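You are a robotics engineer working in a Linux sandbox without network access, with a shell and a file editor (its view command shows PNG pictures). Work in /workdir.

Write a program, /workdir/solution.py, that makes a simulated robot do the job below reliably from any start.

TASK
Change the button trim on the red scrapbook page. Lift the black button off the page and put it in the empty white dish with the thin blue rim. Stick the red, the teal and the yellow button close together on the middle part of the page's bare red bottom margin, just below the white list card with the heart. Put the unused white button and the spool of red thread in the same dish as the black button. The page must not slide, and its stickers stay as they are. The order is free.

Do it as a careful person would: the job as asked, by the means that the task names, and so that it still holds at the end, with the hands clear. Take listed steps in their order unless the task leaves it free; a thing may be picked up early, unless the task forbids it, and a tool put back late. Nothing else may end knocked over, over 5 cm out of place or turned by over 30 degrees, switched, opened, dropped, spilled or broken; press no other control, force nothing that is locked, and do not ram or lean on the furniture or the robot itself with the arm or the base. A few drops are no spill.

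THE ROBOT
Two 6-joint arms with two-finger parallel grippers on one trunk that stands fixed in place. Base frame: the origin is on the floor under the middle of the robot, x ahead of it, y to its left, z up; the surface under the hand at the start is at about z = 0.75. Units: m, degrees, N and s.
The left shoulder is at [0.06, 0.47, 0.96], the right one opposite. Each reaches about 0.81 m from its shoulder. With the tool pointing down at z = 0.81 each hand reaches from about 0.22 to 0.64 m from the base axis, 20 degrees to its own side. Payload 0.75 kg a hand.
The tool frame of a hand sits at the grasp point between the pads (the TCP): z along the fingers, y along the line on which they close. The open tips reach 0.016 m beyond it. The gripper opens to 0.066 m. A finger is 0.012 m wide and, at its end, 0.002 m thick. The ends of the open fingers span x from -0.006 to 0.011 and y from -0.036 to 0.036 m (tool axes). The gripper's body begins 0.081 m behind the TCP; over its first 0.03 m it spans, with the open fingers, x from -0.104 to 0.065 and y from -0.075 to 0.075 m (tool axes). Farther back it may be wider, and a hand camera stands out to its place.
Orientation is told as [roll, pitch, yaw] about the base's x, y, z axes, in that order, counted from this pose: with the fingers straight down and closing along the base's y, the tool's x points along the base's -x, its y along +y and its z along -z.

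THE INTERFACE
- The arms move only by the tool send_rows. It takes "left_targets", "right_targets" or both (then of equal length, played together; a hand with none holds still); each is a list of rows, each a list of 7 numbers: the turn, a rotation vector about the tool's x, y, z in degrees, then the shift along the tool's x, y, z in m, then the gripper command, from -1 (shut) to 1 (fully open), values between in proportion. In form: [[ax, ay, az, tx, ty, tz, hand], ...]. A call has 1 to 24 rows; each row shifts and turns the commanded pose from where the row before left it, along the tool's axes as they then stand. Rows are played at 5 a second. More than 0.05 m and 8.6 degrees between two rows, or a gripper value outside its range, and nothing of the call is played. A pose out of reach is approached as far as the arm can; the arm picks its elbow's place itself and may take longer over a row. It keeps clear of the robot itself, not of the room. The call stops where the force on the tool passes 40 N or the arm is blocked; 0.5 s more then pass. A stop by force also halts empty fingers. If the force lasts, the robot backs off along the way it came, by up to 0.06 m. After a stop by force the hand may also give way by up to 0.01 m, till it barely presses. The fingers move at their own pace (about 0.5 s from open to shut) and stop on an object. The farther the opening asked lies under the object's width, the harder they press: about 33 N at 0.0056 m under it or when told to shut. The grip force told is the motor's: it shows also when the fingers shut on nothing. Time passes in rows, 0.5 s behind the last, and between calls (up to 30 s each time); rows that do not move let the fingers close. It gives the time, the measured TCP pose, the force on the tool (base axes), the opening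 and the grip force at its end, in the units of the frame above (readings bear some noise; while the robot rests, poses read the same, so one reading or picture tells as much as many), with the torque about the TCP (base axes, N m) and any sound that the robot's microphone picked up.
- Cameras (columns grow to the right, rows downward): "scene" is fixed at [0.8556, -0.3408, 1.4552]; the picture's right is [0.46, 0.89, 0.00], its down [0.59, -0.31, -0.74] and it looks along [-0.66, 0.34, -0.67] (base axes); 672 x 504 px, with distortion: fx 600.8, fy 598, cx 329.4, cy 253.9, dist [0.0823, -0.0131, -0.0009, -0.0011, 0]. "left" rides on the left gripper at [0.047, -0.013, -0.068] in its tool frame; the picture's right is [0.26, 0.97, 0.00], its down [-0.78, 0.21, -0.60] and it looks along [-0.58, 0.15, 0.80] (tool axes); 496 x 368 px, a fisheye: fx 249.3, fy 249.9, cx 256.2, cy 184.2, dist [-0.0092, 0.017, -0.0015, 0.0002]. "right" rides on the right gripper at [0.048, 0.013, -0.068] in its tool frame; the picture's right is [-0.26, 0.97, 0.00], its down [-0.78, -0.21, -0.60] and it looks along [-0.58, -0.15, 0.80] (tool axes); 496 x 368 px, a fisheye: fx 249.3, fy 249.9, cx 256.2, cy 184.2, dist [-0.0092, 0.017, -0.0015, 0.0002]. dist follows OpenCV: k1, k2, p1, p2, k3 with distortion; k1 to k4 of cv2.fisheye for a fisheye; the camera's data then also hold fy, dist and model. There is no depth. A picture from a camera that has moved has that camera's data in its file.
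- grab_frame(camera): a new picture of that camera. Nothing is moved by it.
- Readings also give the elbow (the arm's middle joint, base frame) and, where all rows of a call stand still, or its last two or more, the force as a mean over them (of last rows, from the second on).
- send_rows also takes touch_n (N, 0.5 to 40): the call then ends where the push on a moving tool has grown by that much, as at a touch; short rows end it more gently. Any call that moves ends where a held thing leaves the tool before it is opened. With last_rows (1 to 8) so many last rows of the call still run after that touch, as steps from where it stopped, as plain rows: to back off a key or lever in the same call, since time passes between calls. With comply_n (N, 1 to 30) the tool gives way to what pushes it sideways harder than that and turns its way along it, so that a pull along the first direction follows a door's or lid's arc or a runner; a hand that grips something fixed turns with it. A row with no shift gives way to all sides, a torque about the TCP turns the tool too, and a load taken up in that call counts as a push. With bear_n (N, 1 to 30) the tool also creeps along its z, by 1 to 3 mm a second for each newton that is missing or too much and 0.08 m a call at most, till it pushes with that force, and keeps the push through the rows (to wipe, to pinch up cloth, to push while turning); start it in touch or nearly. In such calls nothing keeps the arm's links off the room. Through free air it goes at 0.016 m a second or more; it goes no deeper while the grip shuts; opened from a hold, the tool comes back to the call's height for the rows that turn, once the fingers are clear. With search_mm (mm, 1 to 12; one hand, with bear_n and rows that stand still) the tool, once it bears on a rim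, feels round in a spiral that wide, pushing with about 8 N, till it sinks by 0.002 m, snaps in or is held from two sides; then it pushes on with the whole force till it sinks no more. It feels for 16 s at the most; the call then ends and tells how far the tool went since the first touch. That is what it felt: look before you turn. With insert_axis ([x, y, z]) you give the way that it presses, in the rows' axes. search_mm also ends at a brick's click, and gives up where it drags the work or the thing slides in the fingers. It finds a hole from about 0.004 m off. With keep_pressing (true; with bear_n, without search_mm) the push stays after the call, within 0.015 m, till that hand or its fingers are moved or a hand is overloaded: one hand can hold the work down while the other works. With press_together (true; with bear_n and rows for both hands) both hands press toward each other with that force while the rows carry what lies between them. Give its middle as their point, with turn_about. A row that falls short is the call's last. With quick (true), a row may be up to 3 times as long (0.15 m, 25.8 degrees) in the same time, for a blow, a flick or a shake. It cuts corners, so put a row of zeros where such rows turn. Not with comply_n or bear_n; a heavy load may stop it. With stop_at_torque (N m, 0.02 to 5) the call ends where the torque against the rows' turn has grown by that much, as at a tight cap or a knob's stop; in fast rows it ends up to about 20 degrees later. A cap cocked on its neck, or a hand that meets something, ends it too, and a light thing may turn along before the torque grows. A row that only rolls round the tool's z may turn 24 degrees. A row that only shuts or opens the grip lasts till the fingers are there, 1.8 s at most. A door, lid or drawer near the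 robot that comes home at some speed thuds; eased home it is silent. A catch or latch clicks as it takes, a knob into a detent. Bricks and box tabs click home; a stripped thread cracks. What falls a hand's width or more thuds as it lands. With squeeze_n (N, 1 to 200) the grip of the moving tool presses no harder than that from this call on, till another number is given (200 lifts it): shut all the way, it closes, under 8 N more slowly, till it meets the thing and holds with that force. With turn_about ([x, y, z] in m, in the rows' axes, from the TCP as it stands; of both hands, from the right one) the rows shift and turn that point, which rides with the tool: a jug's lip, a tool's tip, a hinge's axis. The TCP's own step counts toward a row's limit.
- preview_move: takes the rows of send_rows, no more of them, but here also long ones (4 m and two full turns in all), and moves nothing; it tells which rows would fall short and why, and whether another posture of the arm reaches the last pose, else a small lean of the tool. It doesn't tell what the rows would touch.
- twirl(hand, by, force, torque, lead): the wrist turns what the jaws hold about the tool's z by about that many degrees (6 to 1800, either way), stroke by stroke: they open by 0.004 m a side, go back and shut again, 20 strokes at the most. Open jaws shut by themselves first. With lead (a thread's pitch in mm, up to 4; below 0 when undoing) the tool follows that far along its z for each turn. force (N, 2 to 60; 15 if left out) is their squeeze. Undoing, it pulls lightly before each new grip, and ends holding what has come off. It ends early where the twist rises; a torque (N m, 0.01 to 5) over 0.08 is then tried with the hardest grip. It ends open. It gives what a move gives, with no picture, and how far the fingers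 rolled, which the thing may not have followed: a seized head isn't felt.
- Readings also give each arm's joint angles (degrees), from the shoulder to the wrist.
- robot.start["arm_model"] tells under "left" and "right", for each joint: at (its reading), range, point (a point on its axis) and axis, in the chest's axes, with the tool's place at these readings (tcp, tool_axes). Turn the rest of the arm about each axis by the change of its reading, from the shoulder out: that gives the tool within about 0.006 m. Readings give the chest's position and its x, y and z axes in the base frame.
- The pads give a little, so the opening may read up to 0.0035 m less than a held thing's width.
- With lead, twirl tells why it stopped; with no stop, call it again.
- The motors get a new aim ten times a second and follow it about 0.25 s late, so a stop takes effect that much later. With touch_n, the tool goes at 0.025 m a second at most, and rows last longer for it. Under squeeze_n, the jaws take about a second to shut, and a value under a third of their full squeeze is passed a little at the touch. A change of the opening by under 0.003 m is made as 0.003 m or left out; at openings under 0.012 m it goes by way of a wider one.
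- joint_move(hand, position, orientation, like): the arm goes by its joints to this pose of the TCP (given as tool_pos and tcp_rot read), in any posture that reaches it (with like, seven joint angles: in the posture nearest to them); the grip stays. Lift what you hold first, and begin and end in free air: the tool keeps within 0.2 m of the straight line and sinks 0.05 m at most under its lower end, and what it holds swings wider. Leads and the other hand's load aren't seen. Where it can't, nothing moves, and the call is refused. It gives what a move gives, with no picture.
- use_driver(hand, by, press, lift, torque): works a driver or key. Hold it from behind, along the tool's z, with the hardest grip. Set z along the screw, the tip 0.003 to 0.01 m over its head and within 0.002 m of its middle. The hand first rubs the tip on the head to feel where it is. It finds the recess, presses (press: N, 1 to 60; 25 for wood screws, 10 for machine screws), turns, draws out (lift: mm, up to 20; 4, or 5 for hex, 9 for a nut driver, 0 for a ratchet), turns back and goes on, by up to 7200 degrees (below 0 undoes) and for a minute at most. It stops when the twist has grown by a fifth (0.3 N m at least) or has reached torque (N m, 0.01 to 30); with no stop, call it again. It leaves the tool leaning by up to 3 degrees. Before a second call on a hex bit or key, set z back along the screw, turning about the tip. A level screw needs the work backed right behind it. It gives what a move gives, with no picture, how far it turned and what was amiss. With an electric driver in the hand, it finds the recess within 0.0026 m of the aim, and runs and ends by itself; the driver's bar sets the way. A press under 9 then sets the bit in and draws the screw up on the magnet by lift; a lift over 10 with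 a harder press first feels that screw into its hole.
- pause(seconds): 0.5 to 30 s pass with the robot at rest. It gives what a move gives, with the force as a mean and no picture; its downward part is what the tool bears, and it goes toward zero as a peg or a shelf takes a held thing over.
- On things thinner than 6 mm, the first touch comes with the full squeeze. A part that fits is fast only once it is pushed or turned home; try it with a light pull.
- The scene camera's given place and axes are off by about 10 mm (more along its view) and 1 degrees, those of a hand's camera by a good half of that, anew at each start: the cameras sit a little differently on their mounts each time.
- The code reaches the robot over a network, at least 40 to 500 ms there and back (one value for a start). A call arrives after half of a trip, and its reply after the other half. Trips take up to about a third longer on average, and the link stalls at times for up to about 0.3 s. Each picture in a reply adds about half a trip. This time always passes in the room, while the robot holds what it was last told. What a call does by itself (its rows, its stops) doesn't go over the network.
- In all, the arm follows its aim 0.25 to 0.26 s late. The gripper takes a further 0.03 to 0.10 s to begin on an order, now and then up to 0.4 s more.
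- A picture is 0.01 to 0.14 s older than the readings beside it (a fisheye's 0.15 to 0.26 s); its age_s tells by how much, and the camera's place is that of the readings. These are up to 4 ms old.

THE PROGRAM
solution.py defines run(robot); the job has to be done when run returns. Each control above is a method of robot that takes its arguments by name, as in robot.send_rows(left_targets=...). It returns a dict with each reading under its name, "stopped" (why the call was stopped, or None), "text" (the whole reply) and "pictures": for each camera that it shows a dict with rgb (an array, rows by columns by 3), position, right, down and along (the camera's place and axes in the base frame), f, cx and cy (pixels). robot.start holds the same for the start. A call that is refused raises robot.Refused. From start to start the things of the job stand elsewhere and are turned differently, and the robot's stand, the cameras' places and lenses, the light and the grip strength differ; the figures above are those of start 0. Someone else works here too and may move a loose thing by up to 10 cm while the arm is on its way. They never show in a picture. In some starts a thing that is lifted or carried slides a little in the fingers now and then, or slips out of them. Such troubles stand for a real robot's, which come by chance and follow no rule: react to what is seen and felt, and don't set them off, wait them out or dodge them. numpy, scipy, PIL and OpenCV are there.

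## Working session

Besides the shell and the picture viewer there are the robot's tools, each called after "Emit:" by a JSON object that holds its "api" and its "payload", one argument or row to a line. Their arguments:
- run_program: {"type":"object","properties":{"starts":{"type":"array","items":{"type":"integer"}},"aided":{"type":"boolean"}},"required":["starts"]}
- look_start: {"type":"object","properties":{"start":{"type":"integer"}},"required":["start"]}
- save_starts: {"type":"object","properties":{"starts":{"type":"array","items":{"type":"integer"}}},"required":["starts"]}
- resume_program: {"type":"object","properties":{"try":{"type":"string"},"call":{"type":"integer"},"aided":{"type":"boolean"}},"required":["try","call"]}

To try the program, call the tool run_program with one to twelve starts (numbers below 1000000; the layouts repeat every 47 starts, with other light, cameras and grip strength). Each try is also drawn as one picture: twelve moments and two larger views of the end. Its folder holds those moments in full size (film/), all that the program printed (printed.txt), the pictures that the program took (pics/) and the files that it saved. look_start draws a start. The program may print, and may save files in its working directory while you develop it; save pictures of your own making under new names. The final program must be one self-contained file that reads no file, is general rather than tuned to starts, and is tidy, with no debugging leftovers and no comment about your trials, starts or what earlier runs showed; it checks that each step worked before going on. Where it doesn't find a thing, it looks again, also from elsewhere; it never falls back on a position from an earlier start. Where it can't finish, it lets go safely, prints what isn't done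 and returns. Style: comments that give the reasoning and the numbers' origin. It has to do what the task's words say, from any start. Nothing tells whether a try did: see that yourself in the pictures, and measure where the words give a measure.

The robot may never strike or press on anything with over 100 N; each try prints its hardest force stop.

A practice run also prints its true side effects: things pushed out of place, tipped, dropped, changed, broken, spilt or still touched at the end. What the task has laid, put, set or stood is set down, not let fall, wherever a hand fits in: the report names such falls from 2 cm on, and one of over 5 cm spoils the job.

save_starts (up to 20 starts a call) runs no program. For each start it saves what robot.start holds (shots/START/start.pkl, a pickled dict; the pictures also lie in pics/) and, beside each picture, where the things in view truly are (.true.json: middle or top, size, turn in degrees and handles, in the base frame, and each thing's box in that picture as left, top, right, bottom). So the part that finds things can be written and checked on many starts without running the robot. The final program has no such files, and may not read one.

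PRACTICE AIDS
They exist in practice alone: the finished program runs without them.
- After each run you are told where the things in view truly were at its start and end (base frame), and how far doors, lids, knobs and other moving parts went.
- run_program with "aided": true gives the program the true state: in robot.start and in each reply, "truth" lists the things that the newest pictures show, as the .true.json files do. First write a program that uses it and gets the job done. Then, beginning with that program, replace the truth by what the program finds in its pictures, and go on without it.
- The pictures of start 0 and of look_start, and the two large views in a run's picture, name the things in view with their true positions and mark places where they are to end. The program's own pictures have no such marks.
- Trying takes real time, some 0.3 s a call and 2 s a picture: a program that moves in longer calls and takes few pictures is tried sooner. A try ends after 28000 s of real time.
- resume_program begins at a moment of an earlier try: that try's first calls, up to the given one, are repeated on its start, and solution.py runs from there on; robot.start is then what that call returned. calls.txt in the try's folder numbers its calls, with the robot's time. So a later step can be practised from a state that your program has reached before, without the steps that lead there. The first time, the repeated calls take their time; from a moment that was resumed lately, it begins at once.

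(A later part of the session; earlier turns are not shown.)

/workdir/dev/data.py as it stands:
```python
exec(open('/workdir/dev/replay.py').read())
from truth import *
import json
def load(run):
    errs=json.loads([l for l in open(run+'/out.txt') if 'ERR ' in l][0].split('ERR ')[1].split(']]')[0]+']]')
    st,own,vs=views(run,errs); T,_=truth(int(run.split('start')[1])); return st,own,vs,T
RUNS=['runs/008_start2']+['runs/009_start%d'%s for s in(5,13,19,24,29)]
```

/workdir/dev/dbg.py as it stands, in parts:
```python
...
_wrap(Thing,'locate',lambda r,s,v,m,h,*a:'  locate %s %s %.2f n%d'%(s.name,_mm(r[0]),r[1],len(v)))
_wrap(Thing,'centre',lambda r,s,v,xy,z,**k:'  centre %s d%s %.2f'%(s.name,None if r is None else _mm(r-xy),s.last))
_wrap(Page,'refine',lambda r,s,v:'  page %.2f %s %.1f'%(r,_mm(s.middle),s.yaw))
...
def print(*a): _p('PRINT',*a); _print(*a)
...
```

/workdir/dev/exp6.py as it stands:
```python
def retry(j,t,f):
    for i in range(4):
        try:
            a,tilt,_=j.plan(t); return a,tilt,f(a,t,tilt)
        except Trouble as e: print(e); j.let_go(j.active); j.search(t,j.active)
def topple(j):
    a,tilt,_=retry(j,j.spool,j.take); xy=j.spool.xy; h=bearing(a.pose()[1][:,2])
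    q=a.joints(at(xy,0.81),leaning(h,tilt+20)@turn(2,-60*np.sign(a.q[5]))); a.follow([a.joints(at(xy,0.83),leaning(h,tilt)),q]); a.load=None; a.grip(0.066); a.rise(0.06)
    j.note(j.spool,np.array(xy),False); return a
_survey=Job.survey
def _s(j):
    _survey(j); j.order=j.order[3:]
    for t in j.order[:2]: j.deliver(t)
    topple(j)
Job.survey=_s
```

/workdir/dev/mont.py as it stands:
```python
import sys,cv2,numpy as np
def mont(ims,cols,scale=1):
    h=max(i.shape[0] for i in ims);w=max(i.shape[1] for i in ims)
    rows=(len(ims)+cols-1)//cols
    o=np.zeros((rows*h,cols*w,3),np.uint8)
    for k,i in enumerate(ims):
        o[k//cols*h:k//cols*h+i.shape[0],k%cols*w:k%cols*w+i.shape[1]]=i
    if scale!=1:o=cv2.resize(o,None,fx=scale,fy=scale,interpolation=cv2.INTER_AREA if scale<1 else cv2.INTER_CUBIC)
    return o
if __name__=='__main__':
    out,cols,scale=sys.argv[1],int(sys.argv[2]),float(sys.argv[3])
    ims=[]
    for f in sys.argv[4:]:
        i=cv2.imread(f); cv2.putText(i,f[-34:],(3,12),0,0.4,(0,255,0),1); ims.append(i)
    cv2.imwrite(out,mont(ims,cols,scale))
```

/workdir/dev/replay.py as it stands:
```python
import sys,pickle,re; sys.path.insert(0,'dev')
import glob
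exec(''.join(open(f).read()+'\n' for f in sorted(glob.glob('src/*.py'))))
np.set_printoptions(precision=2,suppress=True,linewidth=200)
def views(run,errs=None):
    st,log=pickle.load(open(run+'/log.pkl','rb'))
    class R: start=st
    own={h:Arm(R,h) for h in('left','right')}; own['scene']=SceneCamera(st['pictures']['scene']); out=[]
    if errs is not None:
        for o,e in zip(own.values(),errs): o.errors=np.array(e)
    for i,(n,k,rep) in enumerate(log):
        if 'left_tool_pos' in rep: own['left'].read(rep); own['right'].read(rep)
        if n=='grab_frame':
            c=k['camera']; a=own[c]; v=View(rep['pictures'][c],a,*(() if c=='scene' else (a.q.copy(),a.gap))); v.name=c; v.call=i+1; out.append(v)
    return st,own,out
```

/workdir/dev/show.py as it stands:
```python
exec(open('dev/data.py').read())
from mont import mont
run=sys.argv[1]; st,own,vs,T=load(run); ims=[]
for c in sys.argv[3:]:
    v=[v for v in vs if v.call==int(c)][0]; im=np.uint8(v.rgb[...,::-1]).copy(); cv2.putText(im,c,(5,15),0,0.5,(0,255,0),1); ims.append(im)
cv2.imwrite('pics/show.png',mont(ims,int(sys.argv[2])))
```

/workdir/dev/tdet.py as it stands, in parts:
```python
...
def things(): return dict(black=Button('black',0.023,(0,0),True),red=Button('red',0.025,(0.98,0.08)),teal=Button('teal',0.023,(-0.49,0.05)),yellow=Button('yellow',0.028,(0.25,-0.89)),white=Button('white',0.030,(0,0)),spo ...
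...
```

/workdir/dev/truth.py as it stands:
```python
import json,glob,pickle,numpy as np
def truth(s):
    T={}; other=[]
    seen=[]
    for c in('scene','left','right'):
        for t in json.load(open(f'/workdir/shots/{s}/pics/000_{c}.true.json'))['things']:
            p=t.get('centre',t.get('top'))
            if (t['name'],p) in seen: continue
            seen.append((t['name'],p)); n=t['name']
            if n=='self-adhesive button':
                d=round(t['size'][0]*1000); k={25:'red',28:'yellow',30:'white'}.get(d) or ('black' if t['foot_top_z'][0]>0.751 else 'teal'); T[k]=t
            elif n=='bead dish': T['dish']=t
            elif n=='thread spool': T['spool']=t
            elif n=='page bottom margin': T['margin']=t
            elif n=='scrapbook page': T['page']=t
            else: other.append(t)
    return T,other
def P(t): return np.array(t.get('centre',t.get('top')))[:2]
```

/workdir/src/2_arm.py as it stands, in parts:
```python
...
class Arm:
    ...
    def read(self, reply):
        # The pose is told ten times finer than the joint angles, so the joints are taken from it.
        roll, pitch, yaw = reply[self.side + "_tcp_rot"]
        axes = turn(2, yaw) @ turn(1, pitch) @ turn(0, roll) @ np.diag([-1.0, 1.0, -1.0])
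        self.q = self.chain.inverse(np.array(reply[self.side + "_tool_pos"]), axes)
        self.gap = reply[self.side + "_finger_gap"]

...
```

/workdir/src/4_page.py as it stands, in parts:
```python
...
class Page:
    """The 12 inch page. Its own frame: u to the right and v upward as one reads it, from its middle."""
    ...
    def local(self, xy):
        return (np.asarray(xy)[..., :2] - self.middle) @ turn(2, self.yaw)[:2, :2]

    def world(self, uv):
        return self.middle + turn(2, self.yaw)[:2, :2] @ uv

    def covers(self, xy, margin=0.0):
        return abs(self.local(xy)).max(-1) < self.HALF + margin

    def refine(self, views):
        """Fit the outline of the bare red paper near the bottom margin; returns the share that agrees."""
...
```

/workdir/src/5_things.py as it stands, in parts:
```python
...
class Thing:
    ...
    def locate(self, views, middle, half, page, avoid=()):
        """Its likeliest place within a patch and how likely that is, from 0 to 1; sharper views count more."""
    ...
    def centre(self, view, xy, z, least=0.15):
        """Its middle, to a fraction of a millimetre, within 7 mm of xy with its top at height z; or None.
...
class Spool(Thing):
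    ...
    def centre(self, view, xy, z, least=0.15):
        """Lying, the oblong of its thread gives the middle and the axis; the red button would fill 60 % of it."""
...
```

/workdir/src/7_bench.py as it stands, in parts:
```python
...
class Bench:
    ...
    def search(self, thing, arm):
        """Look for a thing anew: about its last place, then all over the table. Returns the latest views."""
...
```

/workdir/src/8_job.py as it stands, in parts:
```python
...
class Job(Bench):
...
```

Emit:
{"api": "run_program", "payload": {
  "starts": [6,7]
}}

```text
start 6: the program crashed; ended at 168 s after 83 calls; force stops 0; side effects: none; picture: runs/019_start6/film.png
truly, at the start (base frame, m): self-adhesive button middle [0.571, 0.125, 0.754], turned -70.0 degrees; bead dish middle [0.306, 0.003, 0.762], turned 93.0 degrees; self-adhesive button middle [0.348, 0.351, 0.753], turned 151.0 degrees; page bottom margin top [0.518, 0.104, 0.75], turned -95.0 degrees; self-adhesive button middle [0.373, 0.269, 0.753], turned -77.0 degrees; self-adhesive button middle [0.425, 0.092, 0.753], turned -5.0 degrees; self-adhesive button middle [0.412, -0.08, 0.753], turned 70.0 degrees; thread spool middle [0.408, -0.168, 0.771], turned 30.0 degrees; short piece of twine middle [0.591, 0.137, 0.753]; film strip paper middle [0.543, 0.39, 0.75], its own corners [[0.516, 0.398, 0.75], [0.527, 0.366, 0.75], [0.57, 0.381, 0.75], [0.56, 0.413, 0.75]], 100% lying open; heart sticker middle [0.603, 0.1, 0.752], turned -90.0 degrees; paper camera middle [0.543, 0.412, 0.752], its own corners [[0.525, 0.434, 0.752], [0.514, 0.408, 0.752], [0.561, 0.389, 0.752], [0.572, 0.415, 0.753]], 100% lying open; black paper offcut middle [0.516, 0.436, 0.75], its own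 corners [[0.475, 0.442, 0.75], [0.508, 0.401, 0.75], [0.554, 0.425, 0.75], [0.526, 0.477, 0.75]], 100% lying open; ticket booth sticker middle [0.633, -0.031, 0.756], turned -90.0 degrees; paper label middle [0.519, 0.458, 0.752], its own corners [[0.519, 0.472, 0.752], [0.514, 0.445, 0.752], [0.519, 0.443, 0.752], [0.524, 0.471, 0.752]], 100% lying open; brown tape roll middle [0.637, 0.336, 0.753], turned -90.0 degrees
truly, at the end (base frame, m): self-adhesive button middle [0.326, 0.016, 0.76], turned 171.0 degrees; bead dish middle [0.306, 0.003, 0.762], turned 93.0 degrees; self-adhesive button middle [0.348, 0.351, 0.753], turned 151.0 degrees; page bottom margin top [0.518, 0.104, 0.75], turned -95.0 degrees; self-adhesive button middle [0.373, 0.269, 0.753], turned -77.0 degrees; self-adhesive button middle [0.425, 0.092, 0.753], turned -5.0 degrees; self-adhesive button middle [0.322, -0.009, 0.762], turned 98.0 degrees; thread spool middle [0.408, -0.168, 0.771], turned 30.0 degrees; ticket booth sticker middle [0.633, -0.031, 0.756], turned -90.0 degrees; long piece of twine middle [0.628, 0.019, 0.755]; scrapbook page middle [0.646, 0.08, 0.752], turned -95.0 degrees; card middle [0.71, -0.28, 0.75], turned -86.0 degrees; heart sticker middle [0.603, 0.1, 0.752], turned -90.0 degrees; short piece of twine middle [0.591, 0.137, 0.753]; card strip middle [0.53, -0.515, 0.75], turned -93.0 degrees
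truly, parts that move: punch lever turns from -14 (shut) to 0 (open) degrees: -14 at the start, -14 to -14 on the way, -14 at the end
Traceback (most recent call last):
  File "solution.py", line 1512, in run
    try: _run(rec)
         ~~~~^^^^^
  File "solution.py", line 1456, in run
    Job(robot).work()
    ~~~~~~~~~~~~~~~^^
  File "solution.py", line 1438, in work
    self.survey()
    ~~~~~~~~~~~^^
  File "solution.py", line 1470, in _s
    topple(j)
    ~~~~~~^^^
  File "solution.py", line 1463, in topple
    a,tilt,_=retry(j,j.spool,j.take); xy=j.spool.xy; h=bearing(a.pose()[1][:,2])
             ~~~~~^^^^^^^^^^^^^^^^^^
  File "solution.py", line 1460, in retry
    a,tilt,_=j.plan(t); return a,tilt,f(a,t,tilt)
                                      ~^^^^^^^^^^
  File "solution.py", line 1491, in g
    r=f(*a,**k); m=fmt(r,*a,**k)
  File "solution.py", line 1283, in take
    heading = self.approach(arm, thing, tilt)
  File "solution.py", line 1264, in approach
    if not self.confirm(thing, self.watch(arm), NEARBY):
           ~~~~~~~~~~~~^^^^^^^^^^^^^^^^^^^^^^^^^^^^^^^^
  File "solution.py", line 1110, in confirm
    xy = None if guess is None else thing.centre(view, guess, self.floor_at(guess) + thing.height, least=0.45)
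                                    ~~~~~~~~~~~~^^^^^^^^^^^^^^^^^^^^^^^^^^^^^^^^^^^^^^^^^^^^^^^^^^^^^^^^^^^^^^
  File "solution.py", line 833, in centre
    return super().centre(view, xy, z, least)
           ~~~~~~~~~~~~~~^^^^^^^^^^^^^^^^^^^^
  File "solution.py", line 1491, in g
    r=f(*a,**k); m=fmt(r,*a,**k)
                   ~~~^^^^^^^^^^
TypeError: <lambda>() takes 5 positional arguments but 6 were given

start 7: the program crashed; ended at 236 s after 102 calls; force stops 0; side effects: none; picture: runs/019_start7/film.png
truly, at the start (base frame, m): self-adhesive button middle [0.571, 0.025, 0.754], turned -70.0 degrees; bead dish middle [0.262, -0.016, 0.762], turned -36.0 degrees; self-adhesive button middle [0.275, 0.16, 0.753], turned -20.0 degrees; page bottom margin top [0.518, 0.005, 0.75], turned -95.0 degrees; self-adhesive button middle [0.409, 0.097, 0.753], turned -86.0 degrees; self-adhesive button middle [0.409, -0.115, 0.753], turned 60.0 degrees; self-adhesive button middle [0.367, -0.329, 0.753], turned 90.0 degrees; thread spool middle [0.291, -0.236, 0.771], turned 5.0 degrees; film strip paper middle [0.543, 0.29, 0.75], its own corners [[0.516, 0.298, 0.75], [0.527, 0.266, 0.75], [0.57, 0.281, 0.75], [0.56, 0.314, 0.75]], 100% lying open; paper camera middle [0.543, 0.312, 0.752], its own corners [[0.525, 0.334, 0.752], [0.514, 0.308, 0.752], [0.561, 0.29, 0.752], [0.572, 0.315, 0.753]], 100% lying open; black paper offcut middle [0.516, 0.336, 0.75], its own corners [[0.475, 0.343, 0.75], [0.508, 0.301, 0.75], [0.554, 0.325, 0.75], [0.526, 0.377, 0.75]], 100% lying open; paper pennant middle [0.546, 0.317, 0.752], its own corners [[0.533, 0.317, 0.752], [0.533, 0.315, 0.752], [0.563, 0.305, 0.753], [0.554, 0.331, 0.752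]], 100% lying open; small paper flag middle [0.524, 0.343, 0.752], its own corners [[0.52, 0.341, 0.752], [0.52, 0.339, 0.752], [0.528, 0.336, 0.752], [0.527, 0.357, 0.752]], 100% lying open; paper label middle [0.519, 0.358, 0.752], its own corners [[0.519, 0.372, 0.752], [0.514, 0.345, 0.752], [0.519, 0.343, 0.752], [0.524, 0.371, 0.752]], 100% lying open; paper word strip middle [0.51, 0.364, 0.751], its own corners [[0.508, 0.378, 0.751], [0.507, 0.35, 0.751], [0.512, 0.349, 0.751], [0.513, 0.378, 0.751]], 100% lying open; paper film frame middle [0.582, 0.306, 0.753], its own corners [[0.567, 0.312, 0.752], [0.571, 0.294, 0.752], [0.596, 0.301, 0.753], [0.592, 0.319, 0.753]], 100% lying open
truly, at the end (base frame, m): self-adhesive button middle [0.278, -0.001, 0.76], turned -176.0 degrees; bead dish middle [0.262, -0.016, 0.762], turned -37.0 degrees; self-adhesive button middle [0.275, 0.16, 0.753], turned -20.0 degrees; page bottom margin top [0.517, 0.005, 0.75], turned -95.0 degrees; self-adhesive button middle [0.409, 0.097, 0.753], turned -86.0 degrees; self-adhesive button middle [0.409, -0.115, 0.753], turned 60.0 degrees; self-adhesive button middle [0.276, -0.029, 0.761], turned 124.0 degrees; thread spool middle [0.291, -0.236, 0.771], turned 5.0 degrees; paper word strip middle [0.51, 0.364, 0.751], its own corners [[0.508, 0.378, 0.751], [0.507, 0.35, 0.751], [0.512, 0.349, 0.751], [0.513, 0.378, 0.751]], 100% lying open; paper label middle [0.519, 0.358, 0.752], its own corners [[0.519, 0.372, 0.752], [0.514, 0.345, 0.752], [0.519, 0.343, 0.752], [0.524, 0.371, 0.752]], 100% lying open; black paper offcut middle [0.516, 0.336, 0.75], its own corners [[0.475, 0.343, 0.75], [0.508, 0.301, 0.75], [0.554, 0.325, 0.75], [0.526, 0.377, 0.75]], 100%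 lying open; small paper flag middle [0.524, 0.343, 0.752], its own corners [[0.52, 0.341, 0.752], [0.52, 0.339, 0.752], [0.528, 0.336, 0.752], [0.527, 0.357, 0.752]], 100% lying open; starry paper card middle [0.538, 0.376, 0.751], its own corners [[0.517, 0.411, 0.751], [0.512, 0.336, 0.751], [0.56, 0.341, 0.752], [0.562, 0.416, 0.752]], 100% lying open; white tape roll middle [0.544, 0.368, 0.757], turned -90.0 degrees; ticket booth sticker middle [0.633, -0.131, 0.756], turned -90.0 degrees; seat ticket middle [0.542, 0.361, 0.752], its own corners [[0.53, 0.383, 0.752], [0.535, 0.336, 0.752], [0.552, 0.339, 0.752], [0.551, 0.386, 0.752]], 100% lying open
the white button is not held: the fingers are 0 mm apart
Traceback (most recent call last):
  File "solution.py", line 1512, in run
    try: _run(rec)
         ~~~~^^^^^
  File "solution.py", line 1456, in run
    Job(robot).work()
    ~~~~~~~~~~~~~~~^^
  File "solution.py", line 1438, in work
    self.survey()
    ~~~~~~~~~~~^^
  File "solution.py", line 1470, in _s
    topple(j)
    ~~~~~~^^^
  File "solution.py", line 1463, in topple
    a,tilt,_=retry(j,j.spool,j.take); xy=j.spool.xy; h=bearing(a.pose()[1][:,2])
             ~~~~~^^^^^^^^^^^^^^^^^^
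  File "solution.py", line 1460, in retry
    a,tilt,_=j.plan(t); return a,tilt,f(a,t,tilt)
                                      ~^^^^^^^^^^
  File "solution.py", line 1491, in g
    r=f(*a,**k); m=fmt(r,*a,**k)
  File "solution.py", line 1283, in take
    heading = self.approach(arm, thing, tilt)
  File "solution.py", line 1264, in approach
    if not self.confirm(thing, self.watch(arm), NEARBY):
           ~~~~~~~~~~~~^^^^^^^^^^^^^^^^^^^^^^^^^^^^^^^^
  File "solution.py", line 1110, in confirm
    xy = None if guess is None else thing.centre(view, guess, self.floor_at(guess) + thing.height, least=0.45)
                                    ~~~~~~~~~~~~^^^^^^^^^^^^^^^^^^^^^^^^^^^^^^^^^^^^^^^^^^^^^^^^^^^^^^^^^^^^^^
  File "solution.py", line 833, in centre
    return super().centre(view, xy, z, least)
           ~~~~~~~~~~~~~~^^^^^^^^^^^^^^^^^^^^
  File "solution.py", line 1491, in g
    r=f(*a,**k); m=fmt(r,*a,**k)
                   ~~~^^^^^^^^^^
TypeError: <lambda>() takes 5 positional arguments but 6 were given
```

```bash
cd /workdir && sed -i "s/lambda r,s,v,xy,z,\*\*k:/lambda r,s,v,xy,z,*a,**k:/" dev/dbg.py && cat src/*.py dev/exp6.py dev/dbg.py > solution.py; grep -n -B3 -A12 PRINT runs/019_start7/out.txt | cut -c1-150 | head -40
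```

```text
38-  70   175   sink 0.6 tip [553.  132.9 756. ]
39-  71   175   centre white button d[-0.6  0.8] 0.45
40-  72   178   grip 0.0 -> 0.0 tip [552.4 133.4 755.4]
41:  72   178 PRINT the white button is not held: the fingers are 0 mm apart
42-  75   183   locate white button [553.4 132.4] 0.66 n1
43-  75   183   centre white button dNone 0.45
44-  75   183   centre white button dNone 0.45
45-  76   183   locate white button [ 365. -329.] 0.85 n2
46-  76   183 PLAN white button right tilt 32 relay None
47-  79   195   locate spool [ 286. -238.] 0.95 n1
48-  79   195   locate white button [ 360. -330.] 0.95 n1
49-  79   195   centre white button d[1.4 0.8] 0.90
50-  81   198   centre white button d[0. 0.] 0.86
51-  83   201   aim miss 0.4 h 10.9 q [  8.  59. 122.  61.  31.  48.]
52-  86   208   sink 0.2 tip [ 360.8 -329.7  752.7]
53-  87   208   centre white button d[0.2 0.2] 0.90
```

Emit:
{"api": "run_program", "payload": {
  "starts": [6,7]
}}

```text
start 6: the program ran to its end; ended at 1032 s after 511 calls; force stops 0; side effects: none; picture: runs/020_start6/film.png
truly, at the start (base frame, m): self-adhesive button middle [0.571, 0.125, 0.754], turned -70.0 degrees; bead dish middle [0.306, 0.003, 0.762], turned 93.0 degrees; self-adhesive button middle [0.348, 0.351, 0.753], turned 151.0 degrees; page bottom margin top [0.518, 0.104, 0.75], turned -95.0 degrees; self-adhesive button middle [0.373, 0.269, 0.753], turned -77.0 degrees; self-adhesive button middle [0.425, 0.092, 0.753], turned -5.0 degrees; self-adhesive button middle [0.412, -0.08, 0.753], turned 70.0 degrees; thread spool middle [0.408, -0.168, 0.771], turned 30.0 degrees; short piece of twine middle [0.591, 0.137, 0.753]; film strip paper middle [0.543, 0.39, 0.75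], its own corners [[0.516, 0.398, 0.75], [0.527, 0.366, 0.75], [0.57, 0.381, 0.75], [0.56, 0.413, 0.75]], 100% lying open; heart sticker middle [0.603, 0.1, 0.752], turned -90.0 degrees; paper camera middle [0.543, 0.412, 0.752], its own corners [[0.525, 0.434, 0.752], [0.514, 0.408, 0.752], [0.561, 0.389, 0.752], [0.572, 0.415, 0.753]], 100% lying open; black paper offcut middle [0.516, 0.436, 0.75], its own corners [[0.475, 0.442, 0.75], [0.508, 0.401, 0.75], [0.554, 0.425, 0.75], [0.526, 0.477, 0.75]], 100% lying open; ticket booth sticker middle [0.633, -0.031, 0.756], turned -90.0 degrees; paper label middle [0.519, 0.458, 0.752], its own corners [[0.519, 0.472, 0.752], [0.514, 0.445, 0.752], [0.519, 0.443, 0.752], [0.524, 0.471, 0.752]], 100% lying open; brown tape roll middle [0.637, 0.336, 0.753], turned -90.0 degrees
truly, at the end (base frame, m): self-adhesive button middle [0.324, 0.018, 0.76], turned 154.0 degrees; bead dish middle [0.306, 0.003, 0.762], turned 93.0 degrees; self-adhesive button middle [0.348, 0.351, 0.753], turned 151.0 degrees; page bottom margin top [0.518, 0.104, 0.75], turned -95.0 degrees; self-adhesive button middle [0.373, 0.269, 0.753], turned -77.0 degrees; self-adhesive button middle [0.425, 0.092, 0.753], turned -5.0 degrees; self-adhesive button middle [0.318, -0.014, 0.761], turned 86.0 degrees; thread spool middle [0.424, -0.12, 0.764], turned -119.0 degrees; card strip middle [0.53, -0.515, 0.75], turned -93.0 degrees; paper camera middle [0.543, 0.412, 0.752], its own corners [[0.525, 0.434, 0.752], [0.514, 0.408, 0.752], [0.561, 0.389, 0.752], [0.572, 0.415, 0.753]], 100% lying open; paper clock face middle [0.545, 0.416, 0.751], its own corners [[0.531, 0.429, 0.751], [0.531, 0.401, 0.751], [0.56, 0.402, 0.752], [0.56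, 0.431, 0.752]], 100% lying open; film strip paper middle [0.543, 0.39, 0.75], its own corners [[0.516, 0.398, 0.75], [0.527, 0.366, 0.75], [0.57, 0.381, 0.75], [0.56, 0.413, 0.75]], 100% lying open; sheet of clear wrapping film middle [0.567, 0.455, 0.751], its own corners [[0.518, 0.533, 0.75], [0.499, 0.394, 0.75], [0.616, 0.375, 0.752], [0.634, 0.52, 0.753]], 100% lying open; backing card middle [0.569, 0.452, 0.752], its own corners [[0.522, 0.523, 0.751], [0.508, 0.395, 0.751], [0.614, 0.38, 0.753], [0.631, 0.51, 0.754]], 100% lying open; punch lever middle [0.625, -0.62, 0.808], turned to -14.0 degrees (shut -14.0, open 0.0); punch ram middle [0.62, -0.62, 0.788], slid to 0.0122 (shut -0.001, open 0.014)
truly, parts that move: punch lever turns from -14 (shut) to 0 (open) degrees: -14 at the start, -14 to -14 on the way, -14 at the end; punch ram slides from -1 (shut) to 14 (open) mm: 12.2 at the start, 12.2 to 12.2 on the way, 12.2 at the end
the black button is not held: the fingers are 0 mm apart
the spool is not held: the fingers are 16 mm apart
the spool is not held: the fingers are 16 mm apart
the spool is not held: the fingers are 16 mm apart
the spool is not held: the fingers are 16 mm apart
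the spool is not held: the fingers are 16 mm apart
the spool is not held: the fingers are 16 mm apart
the spool is not held: the fingers are 16 mm apart
the spool is not held: the fingers are 16 mm apart
the spool is not held: the fingers are 16 mm apart
the spool is not held: the fingers are 16 mm apart
the spool is not held: the fingers are 16 mm apart
the spool is not held: the fingers are 16 mm apart
the spool is not held: the fingers are 16 mm apart
the spool is not held: the fingers are 16 mm apart
the spool is not held: the fingers are 16 mm apart
the spool is not held: the fingers are 16 mm apart
the spool is not held: the fingers are 16 mm apart
the spool is not held: the fingers are 16 mm apart
Not done: spool.

start 7: the program ran to its end; ended at 993 s after 476 calls; force stops 0; side effects: none; picture: runs/020_start7/film.png
truly, at the start (base frame, m): self-adhesive button middle [0.571, 0.025, 0.754], turned -70.0 degrees; bead dish middle [0.262, -0.016, 0.762], turned -36.0 degrees; self-adhesive button middle [0.275, 0.16, 0.753], turned -20.0 degrees; page bottom margin top [0.518, 0.005, 0.75], turned -95.0 degrees; self-adhesive button middle [0.409, 0.097, 0.753], turned -86.0 degrees; self-adhesive button middle [0.409, -0.115, 0.753], turned 60.0 degrees; self-adhesive button middle [0.367, -0.329, 0.753], turned 90.0 degrees; thread spool middle [0.291, -0.236, 0.771], turned 5.0 degrees; film strip paper middle [0.543, 0.29, 0.75], its own corners [[0.516, 0.298, 0.75], [0.527, 0.266, 0.75], [0.57, 0.281, 0.75], [0.56, 0.314, 0.75]], 100% lying open; paper camera middle [0.543, 0.312, 0.752], its own corners [[0.525, 0.334, 0.752], [0.514, 0.308, 0.752], [0.561, 0.29, 0.752], [0.572, 0.315, 0.753]], 100% lying open; black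 paper offcut middle [0.516, 0.336, 0.75], its own corners [[0.475, 0.343, 0.75], [0.508, 0.301, 0.75], [0.554, 0.325, 0.75], [0.526, 0.377, 0.75]], 100% lying open; paper pennant middle [0.546, 0.317, 0.752], its own corners [[0.533, 0.317, 0.752], [0.533, 0.315, 0.752], [0.563, 0.305, 0.753], [0.554, 0.331, 0.752]], 100% lying open; small paper flag middle [0.524, 0.343, 0.752], its own corners [[0.52, 0.341, 0.752], [0.52, 0.339, 0.752], [0.528, 0.336, 0.752], [0.527, 0.357, 0.752]], 100% lying open; paper label middle [0.519, 0.358, 0.752], its own corners [[0.519, 0.372, 0.752], [0.514, 0.345, 0.752], [0.519, 0.343, 0.752], [0.524, 0.371, 0.752]], 100% lying open; paper word strip middle [0.51, 0.364, 0.751], its own corners [[0.508, 0.378, 0.751], [0.507, 0.35, 0.751], [0.512, 0.349, 0.751], [0.513, 0.378, 0.751]], 100% lying open; paper film frame middle [0.582, 0.306, 0.753], its own corners [[0.567, 0.312, 0.752], [0.571, 0.294, 0.752], [0.596, 0.301, 0.753], [0.592, 0.319, 0.753]], 100% lying open
truly, at the end (base frame, m): self-adhesive button middle [0.278, 0.0, 0.76], turned -175.0 degrees; bead dish middle [0.262, -0.016, 0.762], turned -37.0 degrees; self-adhesive button middle [0.275, 0.16, 0.753], turned -20.0 degrees; page bottom margin top [0.517, 0.005, 0.75], turned -95.0 degrees; self-adhesive button middle [0.409, 0.097, 0.753], turned -86.0 degrees; self-adhesive button middle [0.409, -0.115, 0.753], turned 60.0 degrees; self-adhesive button middle [0.275, -0.03, 0.761], turned 125.0 degrees; thread spool middle [0.305, -0.236, 0.764], turned 50.0 degrees; paper word strip middle [0.51, 0.364, 0.751], its own corners [[0.508, 0.378, 0.751], [0.507, 0.35, 0.751], [0.512, 0.349, 0.751], [0.513, 0.378, 0.751]], 100% lying open; paper label middle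 [0.519, 0.358, 0.752], its own corners [[0.519, 0.372, 0.752], [0.514, 0.345, 0.752], [0.519, 0.343, 0.752], [0.524, 0.371, 0.752]], 100% lying open; black paper offcut middle [0.516, 0.336, 0.75], its own corners [[0.475, 0.343, 0.75], [0.508, 0.301, 0.75], [0.554, 0.325, 0.75], [0.526, 0.377, 0.75]], 100% lying open; small paper flag middle [0.524, 0.343, 0.752], its own corners [[0.52, 0.341, 0.752], [0.52, 0.339, 0.752], [0.528, 0.336, 0.752], [0.527, 0.357, 0.752]], 100% lying open; starry paper card middle [0.538, 0.376, 0.751], its own corners [[0.517, 0.411, 0.751], [0.512, 0.336, 0.751], [0.56, 0.341, 0.752], [0.562, 0.416, 0.752]], 100% lying open; white tape roll middle [0.544, 0.368, 0.757], turned -90.0 degrees; seat ticket middle [0.542, 0.361, 0.752], its own corners [[0.53, 0.383, 0.752], [0.535, 0.336, 0.752], [0.552, 0.339, 0.752], [0.551, 0.386, 0.752]], 100% lying open; paper ticket middle [0.545, 0.369, 0.752], its own corners [[0.526, 0.377, 0.752], [0.545, 0.347, 0.752], [0.564, 0.36, 0.753], [0.544, 0.39, 0.752]], 100% lying open
the white button is not where it seemed to be
the spool is not held: the fingers are 15 mm apart
the spool is not held: the fingers are 16 mm apart
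the spool is not held: the fingers are 16 mm apart
the spool is not held: the fingers are 16 mm apart
the spool is not held: the fingers are 16 mm apart
the spool is not held: the fingers are 15 mm apart
the spool is not held: the fingers are 16 mm apart
the spool is not held: the fingers are 16 mm apart
the spool is not held: the fingers are 16 mm apart
the spool is not held: the fingers are 16 mm apart
the spool is not held: the fingers are 16 mm apart
the spool is not held: the fingers are 16 mm apart
the spool is not held: the fingers are 16 mm apart
the spool is not held: the fingers are 16 mm apart
the spool is not held: the fingers are 16 mm apart
the spool is not held: the fingers are 16 mm apart
the spool is not held: the fingers are 16 mm apart
the spool is not held: the fingers are 15 mm apart
Not done: spool.
```

```bash
cd /workdir && grep -n -B12 -A3 PRINT runs/020_start6/out.txt | cut -c1-150 | head -75; sed -n 1,12p runs/019_start7/out.txt | cut -c1-150;  sed -n 26,40p runs/019_start7/out.txt | cut -c1-150
```

```text
8-  28    53   locate teal button [376.5 266.5] 0.80 n13
9-  28    53   locate yellow button [426.  90.] 0.89 n13
10-  28    53 PLAN black button left tilt 32 relay None
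11-  33    94   locate black button [573. 123.] 0.95 n1
12-  33    94   centre black button d[-0.3 -0.5] 0.77
13-  35    95   centre black button d[ 0.3 -0.1] 0.73
14-  40   101   aim miss 0.6 h 12.9 q [-40.  29.  60.  31.  35. 126.]
15-  42   104   sink -0.1 tip [571.7 122.4 755.3]
16-  43   104   centre black button d[-0.1  0.3] 0.75
17-  44   106   grip 0.0 -> 21.8 tip [571.8 122.  755.5]
18-  45   108 TOOK black button hold [-1.2 -0.   3.8]
19-  46   111    STOP stopped in row 5 (left hand): the held thing left the tool; the commanded pose is now the measured one
20:  46   111 PRINT the black button is not held: the fingers are 0 mm apart
21-  51   130   locate black button [560.9 118.3] 0.93 n1
22-  51   130   centre black button d[0.7 0.9] 0.76
23-  51   130 PLAN black button left tilt 32 relay None
--
82- 115   240   grip 66.0 -> 66.0 tip [ 407.6 -166.3  810.6]
83- 118   247   locate spool [ 398.6 -135.2] 0.51 n1
84- 118   247   centre spool dNone 0.24
85- 118   247   centre spool dNone 0.02
86- 118   247   locate spool [ 404.6 -135.2] 0.95 n1
87- 118   247 PLAN spool right tilt 32 relay None
88- 120   250   locate dish [304.   4.] 0.63 n1
89- 120   250   locate spool [ 404.6 -137.7] 0.95 n1
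90- 120   250   locate spool [ 404.6 -137.7] 0.95 n1
91- 125   255   aim miss 0.2 h 11.2 q [33. 45. 94. 52. 34. 77.]
92- 130   262   sink -1.2 tip [ 405.9 -134.9  756.8]
93- 132   264   grip 0.0 -> 15.6 tip [ 405.6 -135.1  756.5]
94: 132   264 PRINT the spool is not held: the fingers are 16 mm apart
95- 133   265   sink -3.5 tip [ 405.5 -135.3  756.5]
96- 134   266   grip 23.6 -> 23.8 tip [ 405.6 -135.5  756.7]
97- 137   271   locate spool [ 405.6 -139.1] 0.95 n1
98- 137   271 PLAN spool right tilt 32 relay None
99- 139   274   locate dish [ 315. -107.] 0.10 n1
100- 139   274   locate spool [ 405.1 -137.6] 0.95 n1
101- 139   274   locate spool [ 405.1 -137.6] 0.95 n1
102- 146   281   aim miss 0.6 h 12.1 q [32. 43. 89. 49. 41. 73.]
103- 150   287   sink -2.0 tip [ 403.7 -135.   756. ]
104- 152   289   grip 0.0 -> 15.6 tip [ 404.1 -134.3  756.3]
105: 152   289 PRINT the spool is not held: the fingers are 16 mm apart
106- 153   290   sink -3.7 tip [ 404.1 -134.3  756.3]
107- 154   291   grip 23.6 -> 23.8 tip [ 404.2 -134.2  756.5]
108- 157   296   locate spool [ 402.1 -138.3] 0.95 n1
109- 157   296 PLAN spool right tilt 32 relay None
110- 160   306   locate dish [415. -71.] 0.20 n1
111- 160   306   locate spool [ 402.6 -140.8] 0.95 n1
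112- 160   306   locate spool [ 402.6 -140.8] 0.95 n1
113- 163   310   aim miss 0.3 h 9.9 q [ 54.  27.  55. -25.  81. -48.]
114- 166   314   sink -0.1 tip [ 405.6 -143.8  757.9]
115- 168   316   grip 0.0 -> 15.6 tip [ 406.6 -143.   757.7]
116: 168   316 PRINT the spool is not held: the fingers are 16 mm apart
117- 169   317   sink -2.1 tip [ 406.3 -143.6  757.9]
118- 170   318   grip 23.6 -> 23.8 tip [ 406.4 -143.6  758. ]
119- 174   331   locate spool [ 404.6 -141. ] 0.95 n1
120- 174   331 PLAN spool right tilt 32 relay None
121- 176   335   locate dish [389. -75.] 0.05 n1
122- 176   335   locate spool [ 403.6 -142. ] 0.95 n1
123- 176   335   locate spool [ 403.6 -142. ] 0.95 n1
124- 182   341   aim miss 0.2 h 12.4 q [30. 39. 80. 41. 55. 63.]
125- 186   347   sink -3.0 tip [ 402.6 -139.7  755. ]
126- 188   349   grip 0.0 -> 15.6 tip [ 402.6 -139.6  755.1]
127: 188   349 PRINT the spool is not held: the fingers are 16 mm apart
128- 189   350   sink -4.8 tip [ 402.7 -139.5  755.2]
129- 190   351   grip 23.6 -> 23.8 tip [ 402.9 -139.4  755.4]
130- 193   357   locate spool [ 404.6 -143.6] 0.95 n1
131- 193   357 PLAN spool right tilt 32 relay None
132- 196   368   locate dish [409. -67.] 0.31 n1
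133- 196   368   locate spool [ 405.6 -144.1] 0.95 n1
134- 196   368   locate spool [ 405.6 -144.1] 0.95 n1
135- 201   374   aim miss 0.5 h 8.7 q [ 56.  33.  69. -32.  67. -58.]
136- 204   378   sink -0.6 tip [ 406.2 -146.7  757.4]
137- 206   381   grip 0.0 -> 15.6 tip [ 405.7 -146.9  757.4]
138: 206   381 PRINT the spool is not held: the fingers are 16 mm apart
139- 207   382   sink -2.6 tip [ 405.7 -146.9  757.4]
  28    61 ERR [[-0.002, 0.128, 0.133, -0.263, 1.014, 1.958, 1.182, 0.574, -6.554, -0.497, 0.068, -0.628], [-0.185, 0.064, 0.234, 0.481, 1.152, -1.131
  28    61   page 0.89 [642.8 -19.1] 265.1
  28    61   locate dish [257. -15.] 0.96 n13
  28    61   locate spool [ 286. -234.] 0.97 n13
  28    61   locate black button [566.5  24.5] 0.75 n13
  28    61   locate white button [553. 131.] 0.54 n13
  28    61   locate red button [273.5 159.5] 0.69 n13
  28    61   locate teal button [406.5  96.5] 0.91 n13
  28    61   locate yellow button [ 406. -114.] 0.94 n13
  28    61 PLAN black button left tilt 35 relay None
  34   104   locate black button [567.  25.] 0.95 n1
  34   104   centre black button d[-0.1  0.3] 0.54
  55   149   sink -0.8 tip [275.5   0.5 768.8]
  56   150   grip 29.3 -> 28.8 tip [275.4   0.4 768.8]
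  58   153   locate dish [257. -15.] 0.92 n1
  58   153   locate spool [ 146. -374.] 0.00 n1
  58   153   locate black button [274.   -1.1] 0.93 n1
  58   153   centre black button d[0.7 0.5] 0.50
  58   153 PUT black button at [274.7  -0.6] uv [  13.  -368.3] dish [17.7 14.4]
  58   153 PLAN white button left tilt 32 relay None
  60   159   locate white button [554. 132.] 0.65 n1
  60   159   centre white button d[0.  1.2] 0.45
  62   162   centre white button d[ 0.2 -0.4] 0.46
  67   170   aim miss 0.5 h 8.6 q [ -27.   31.   65.  -37.   35. -112.]
  70   175   sink 0.6 tip [553.  132.9 756. ]
  71   175   centre white button d[-0.6  0.8] 0.45
  72   178   grip 0.0 -> 0.0 tip [552.4 133.4 755.4]
```

```bash
cd /workdir && python3 - <<'EOF'
import re,glob,collections,numpy as np
D=collections.defaultdict(list)
for f in sorted(glob.glob('runs/0[12]*/out.txt')):
    if int(f[5:8])<13: continue
    L=open(f).read().split('\n')
    for a,b in zip(L,L[1:]):
        m=re.search(r'centre (\w+).* d(\[.*\]|None) (-?[\d.]+)$',b)
        if m and 'locate' in a: D[m.group(1)].append((float(m.group(3)),f[5:-8]+':'+b.split()[0]))
for k,v in D.items():
    v.sort(); print(k,len(v),np.percentile([x[0] for x in v],[10,50]).round(2),v[:9])
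EOF
python3 dev/show.py runs/019_start7 3 60 34 58
```

```text
black 70 [0.45 0.69] [(0.0, '020_start7:230'), (0.0, '020_start7:353'), (0.0, '020_start7:467'), (0.27, '014_start4:62'), (0.36, '020_start6:231'), (0.42, '020_start7:49'), (0.43, '019_start7:51'), (0.45, '013_start1:239'), (0.45, '014_start4:71')]
white 100 [0.32 0.82] [(0.0, '014_start29:227'), (0.0, '014_start29:298'), (0.0, '014_start29:373'), (0.15, '014_start8:78'), (0.21, '014_start4:102'), (0.22, '014_start9:75'), (0.26, '014_start29:289'), (0.28, '014_start29:56'), (0.29, '014_start29:235')]
yellow 85 [0.81 0.9 ] [(0.0, '020_start6:236'), (0.0, '020_start6:378'), (0.0, '020_start6:507'), (0.0, '020_start7:235'), (0.0, '020_start7:358'), (0.0, '020_start7:472'), (0.74, '014_start9:99'), (0.79, '014_start29:103'), (0.81, '014_start4:153')]
red 90 [0.   0.86] [(0.0, '013_start13:223'), (0.0, '013_start1:239'), (0.0, '013_start2:148'), (0.0, '014_start0:253'), (0.0, '014_start5:235'), (0.0, '014_start8:263'), (0.0, '014_start9:239'), (0.0, '020_start6:234'), (0.0, '020_start6:375')]
teal 84 [0.8  0.85] [(0.0, '014_start3:274'), (0.0, '014_start4:271'), (0.0, '020_start7:356'), (0.67, '014_start19:265'), (0.74, '014_start19:287'), (0.75, '014_start4:222'), (0.77, '014_start8:214'), (0.79, '013_start1:191'), (0.8, '013_start13:172')]
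spool 61 [0.24 0.85] [(0.0, '014_start29:193'), (0.0, '014_start29:195'), (0.0, '016_start4:30'), (0.05, '020_start7:114'), (0.08, '014_start5:207'), (0.12, '014_start5:209'), (0.24, '020_start6:118'), (0.73, '014_start3:261'), (0.76, '014_start3:274')]
```

View /workdir/pics/show.png

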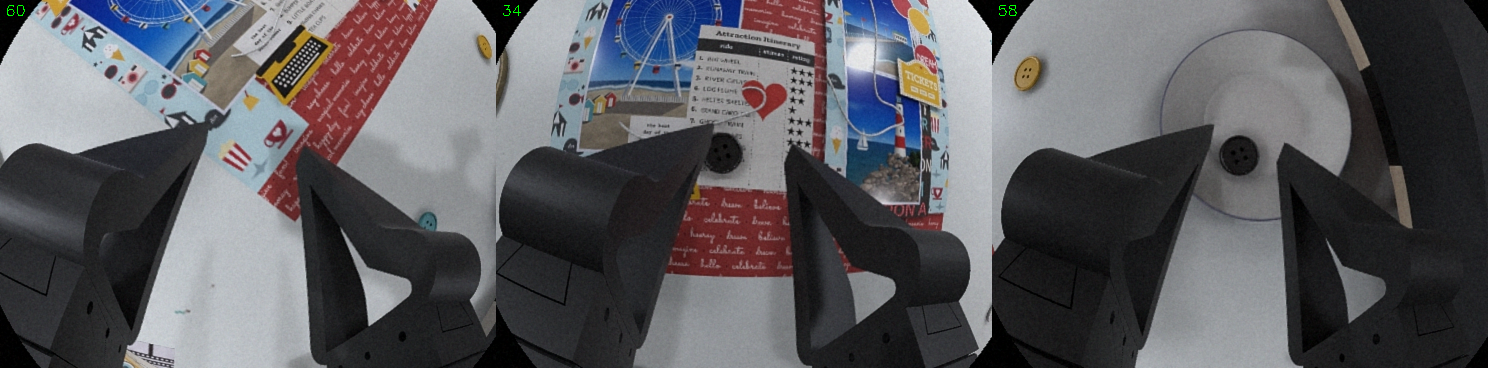

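```bash
cd /workdir && cat > dev/t9.py <<'EOF'
# false matches on the page / scraps in close views
exec(open('dev/data.py').read())
for run in sys.argv[1:]:
    st,own,vs,T=load(run); page=Page(vs[:13]); page.refine(vs[:13])
    class R: start=st
    j=Job(R); j.page=page; row=run[5:]
    for t in j.things[1:]:
        out=[]
        for v in vs:
            if v.name=='scene' or v.position[2]>0.97 or not page.covers(v.position,0.08) or v.call%3: continue
            av=[page.world((u,-0.129)) for u in(-0.045,-0.014,0.016)]
            if t is j.black: av=[P(T['black'])]
            xy,l=t.locate([v],page.world((0,-0.06)),np.array([0.1,0.2]),page,av)
            if l>0.4 and page.covers(xy):
                t.centre(v,xy,0.757); out.append((round(float(l),2),round(float(t.last),2),v.call,[int(x) for x in page.local(xy)*1e3]))
        out.sort(key=lambda o:-o[0]-o[1])
        if out: row+='\n   %s %s'%(t.name,out[:3])
    print(row,flush=True)
EOF
(python3 dev/t9.py runs/014_start{0,3,4,5} runs/019_start7 > /tmp/a.txt & python3 dev/t9.py runs/014_start{8,9,19,29} runs/020_start6 > /tmp/b.txt; wait; cat /tmp/a.txt /tmp/b.txt); grep -A1 "locate white" runs/014_start29/out.txt | grep -B1 "centre white" | head -8
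```

```text
014_start0
   spool [(0.43, 0.27, 219, [-14, -51]), (0.44, 0.06, 144, [-71, -141]), (0.41, 0.09, 159, [-113, -141])]
   white button [(0.71, 0.75, 24, [5, -86]), (0.71, 0.73, 225, [5, -88]), (0.71, 0.72, 12, [1, -86])]
014_start3
   spool [(0.45, 0.12, 33, [-42, -77]), (0.44, 0.12, 222, [-12, -103])]
   white button [(0.69, 0.75, 12, [6, -86]), (0.71, 0.73, 24, [0, -87]), (0.71, 0.71, 204, [4, -86])]
014_start4
   spool [(0.48, 0.44, 168, [-51, -92]), (0.41, 0.25, 12, [-7, -42]), (0.49, 0.16, 36, [-42, -79])]
   white button [(0.71, 0.76, 135, [3, -88]), (0.7, 0.75, 24, [7, -86]), (0.64, 0.75, 147, [5, -86])]
014_start5
   spool [(0.42, 0.19, 48, [-11, -36]), (0.43, 0.11, 153, [-10, -100])]
   white button [(0.71, 0.72, 132, [3, -88]), (0.67, 0.74, 24, [1, -86]), (0.66, 0.72, 204, [5, -88])]
019_start7
   spool [(0.45, 0.81, 12, [-132, -55]), (0.45, -0.0, 36, [-42, -83])]
   white button [(0.71, 0.73, 75, [0, -87]), (0.71, 0.72, 24, [7, -86]), (0.69, 0.45, 12, [-141, -101])]
014_start8
   spool [(0.41, 0.22, 222, [19, -58]), (0.43, 0.03, 33, [-42, -81])]
   white button [(0.7, 0.76, 12, [7, -86]), (0.69, 0.74, 24, [1, -86]), (0.56, 0.72, 222, [5, -86])]
014_start9
   spool [(0.4, 0.13, 201, [23, -78]), (0.44, 0.05, 153, [-109, -141])]
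   white button [(0.71, 0.75, 153, [5, -88]), (0.71, 0.74, 138, [7, -88]), (0.66, 0.75, 165, [5, -88])]
014_start19
   spool [(0.54, 0.07, 60, [-115, -145])]
   white button [(0.53, 0.7, 75, [3, -90]), (0.71, 0.46, 345, [-138, -103]), (0.7, 0.43, 66, [-138, -106])]
014_start29
   spool [(0.46, 0.29, 312, [84, -43]), (0.47, 0.26, 273, [26, -25]), (0.46, 0.26, 330, [26, -25])]
   white button [(0.71, 0.74, 375, [1, -88]), (0.67, 0.74, 300, [3, -88]), (0.64, 0.75, 147, [1, -88])]
020_start6
   spool [(0.55, 0.11, 51, [26, -19]), (0.46, 0.09, 33, [-42, -81])]
   white button [(0.71, 0.75, 12, [7, -86]), (0.71, 0.72, 51, [3, -86]), (0.67, 0.75, 24, [1, -86])]
  56   163   locate white button [568. 400.] 0.40 n1
  56   163   centre white button dNone 0.28
--
  59   169   locate white button [566. 400.] 0.50 n1
  59   169   centre white button dNone 0.34
--
  61   175   locate white button [491. 331.] 0.37 n1
  61   175   centre white button dNone 0.32
```

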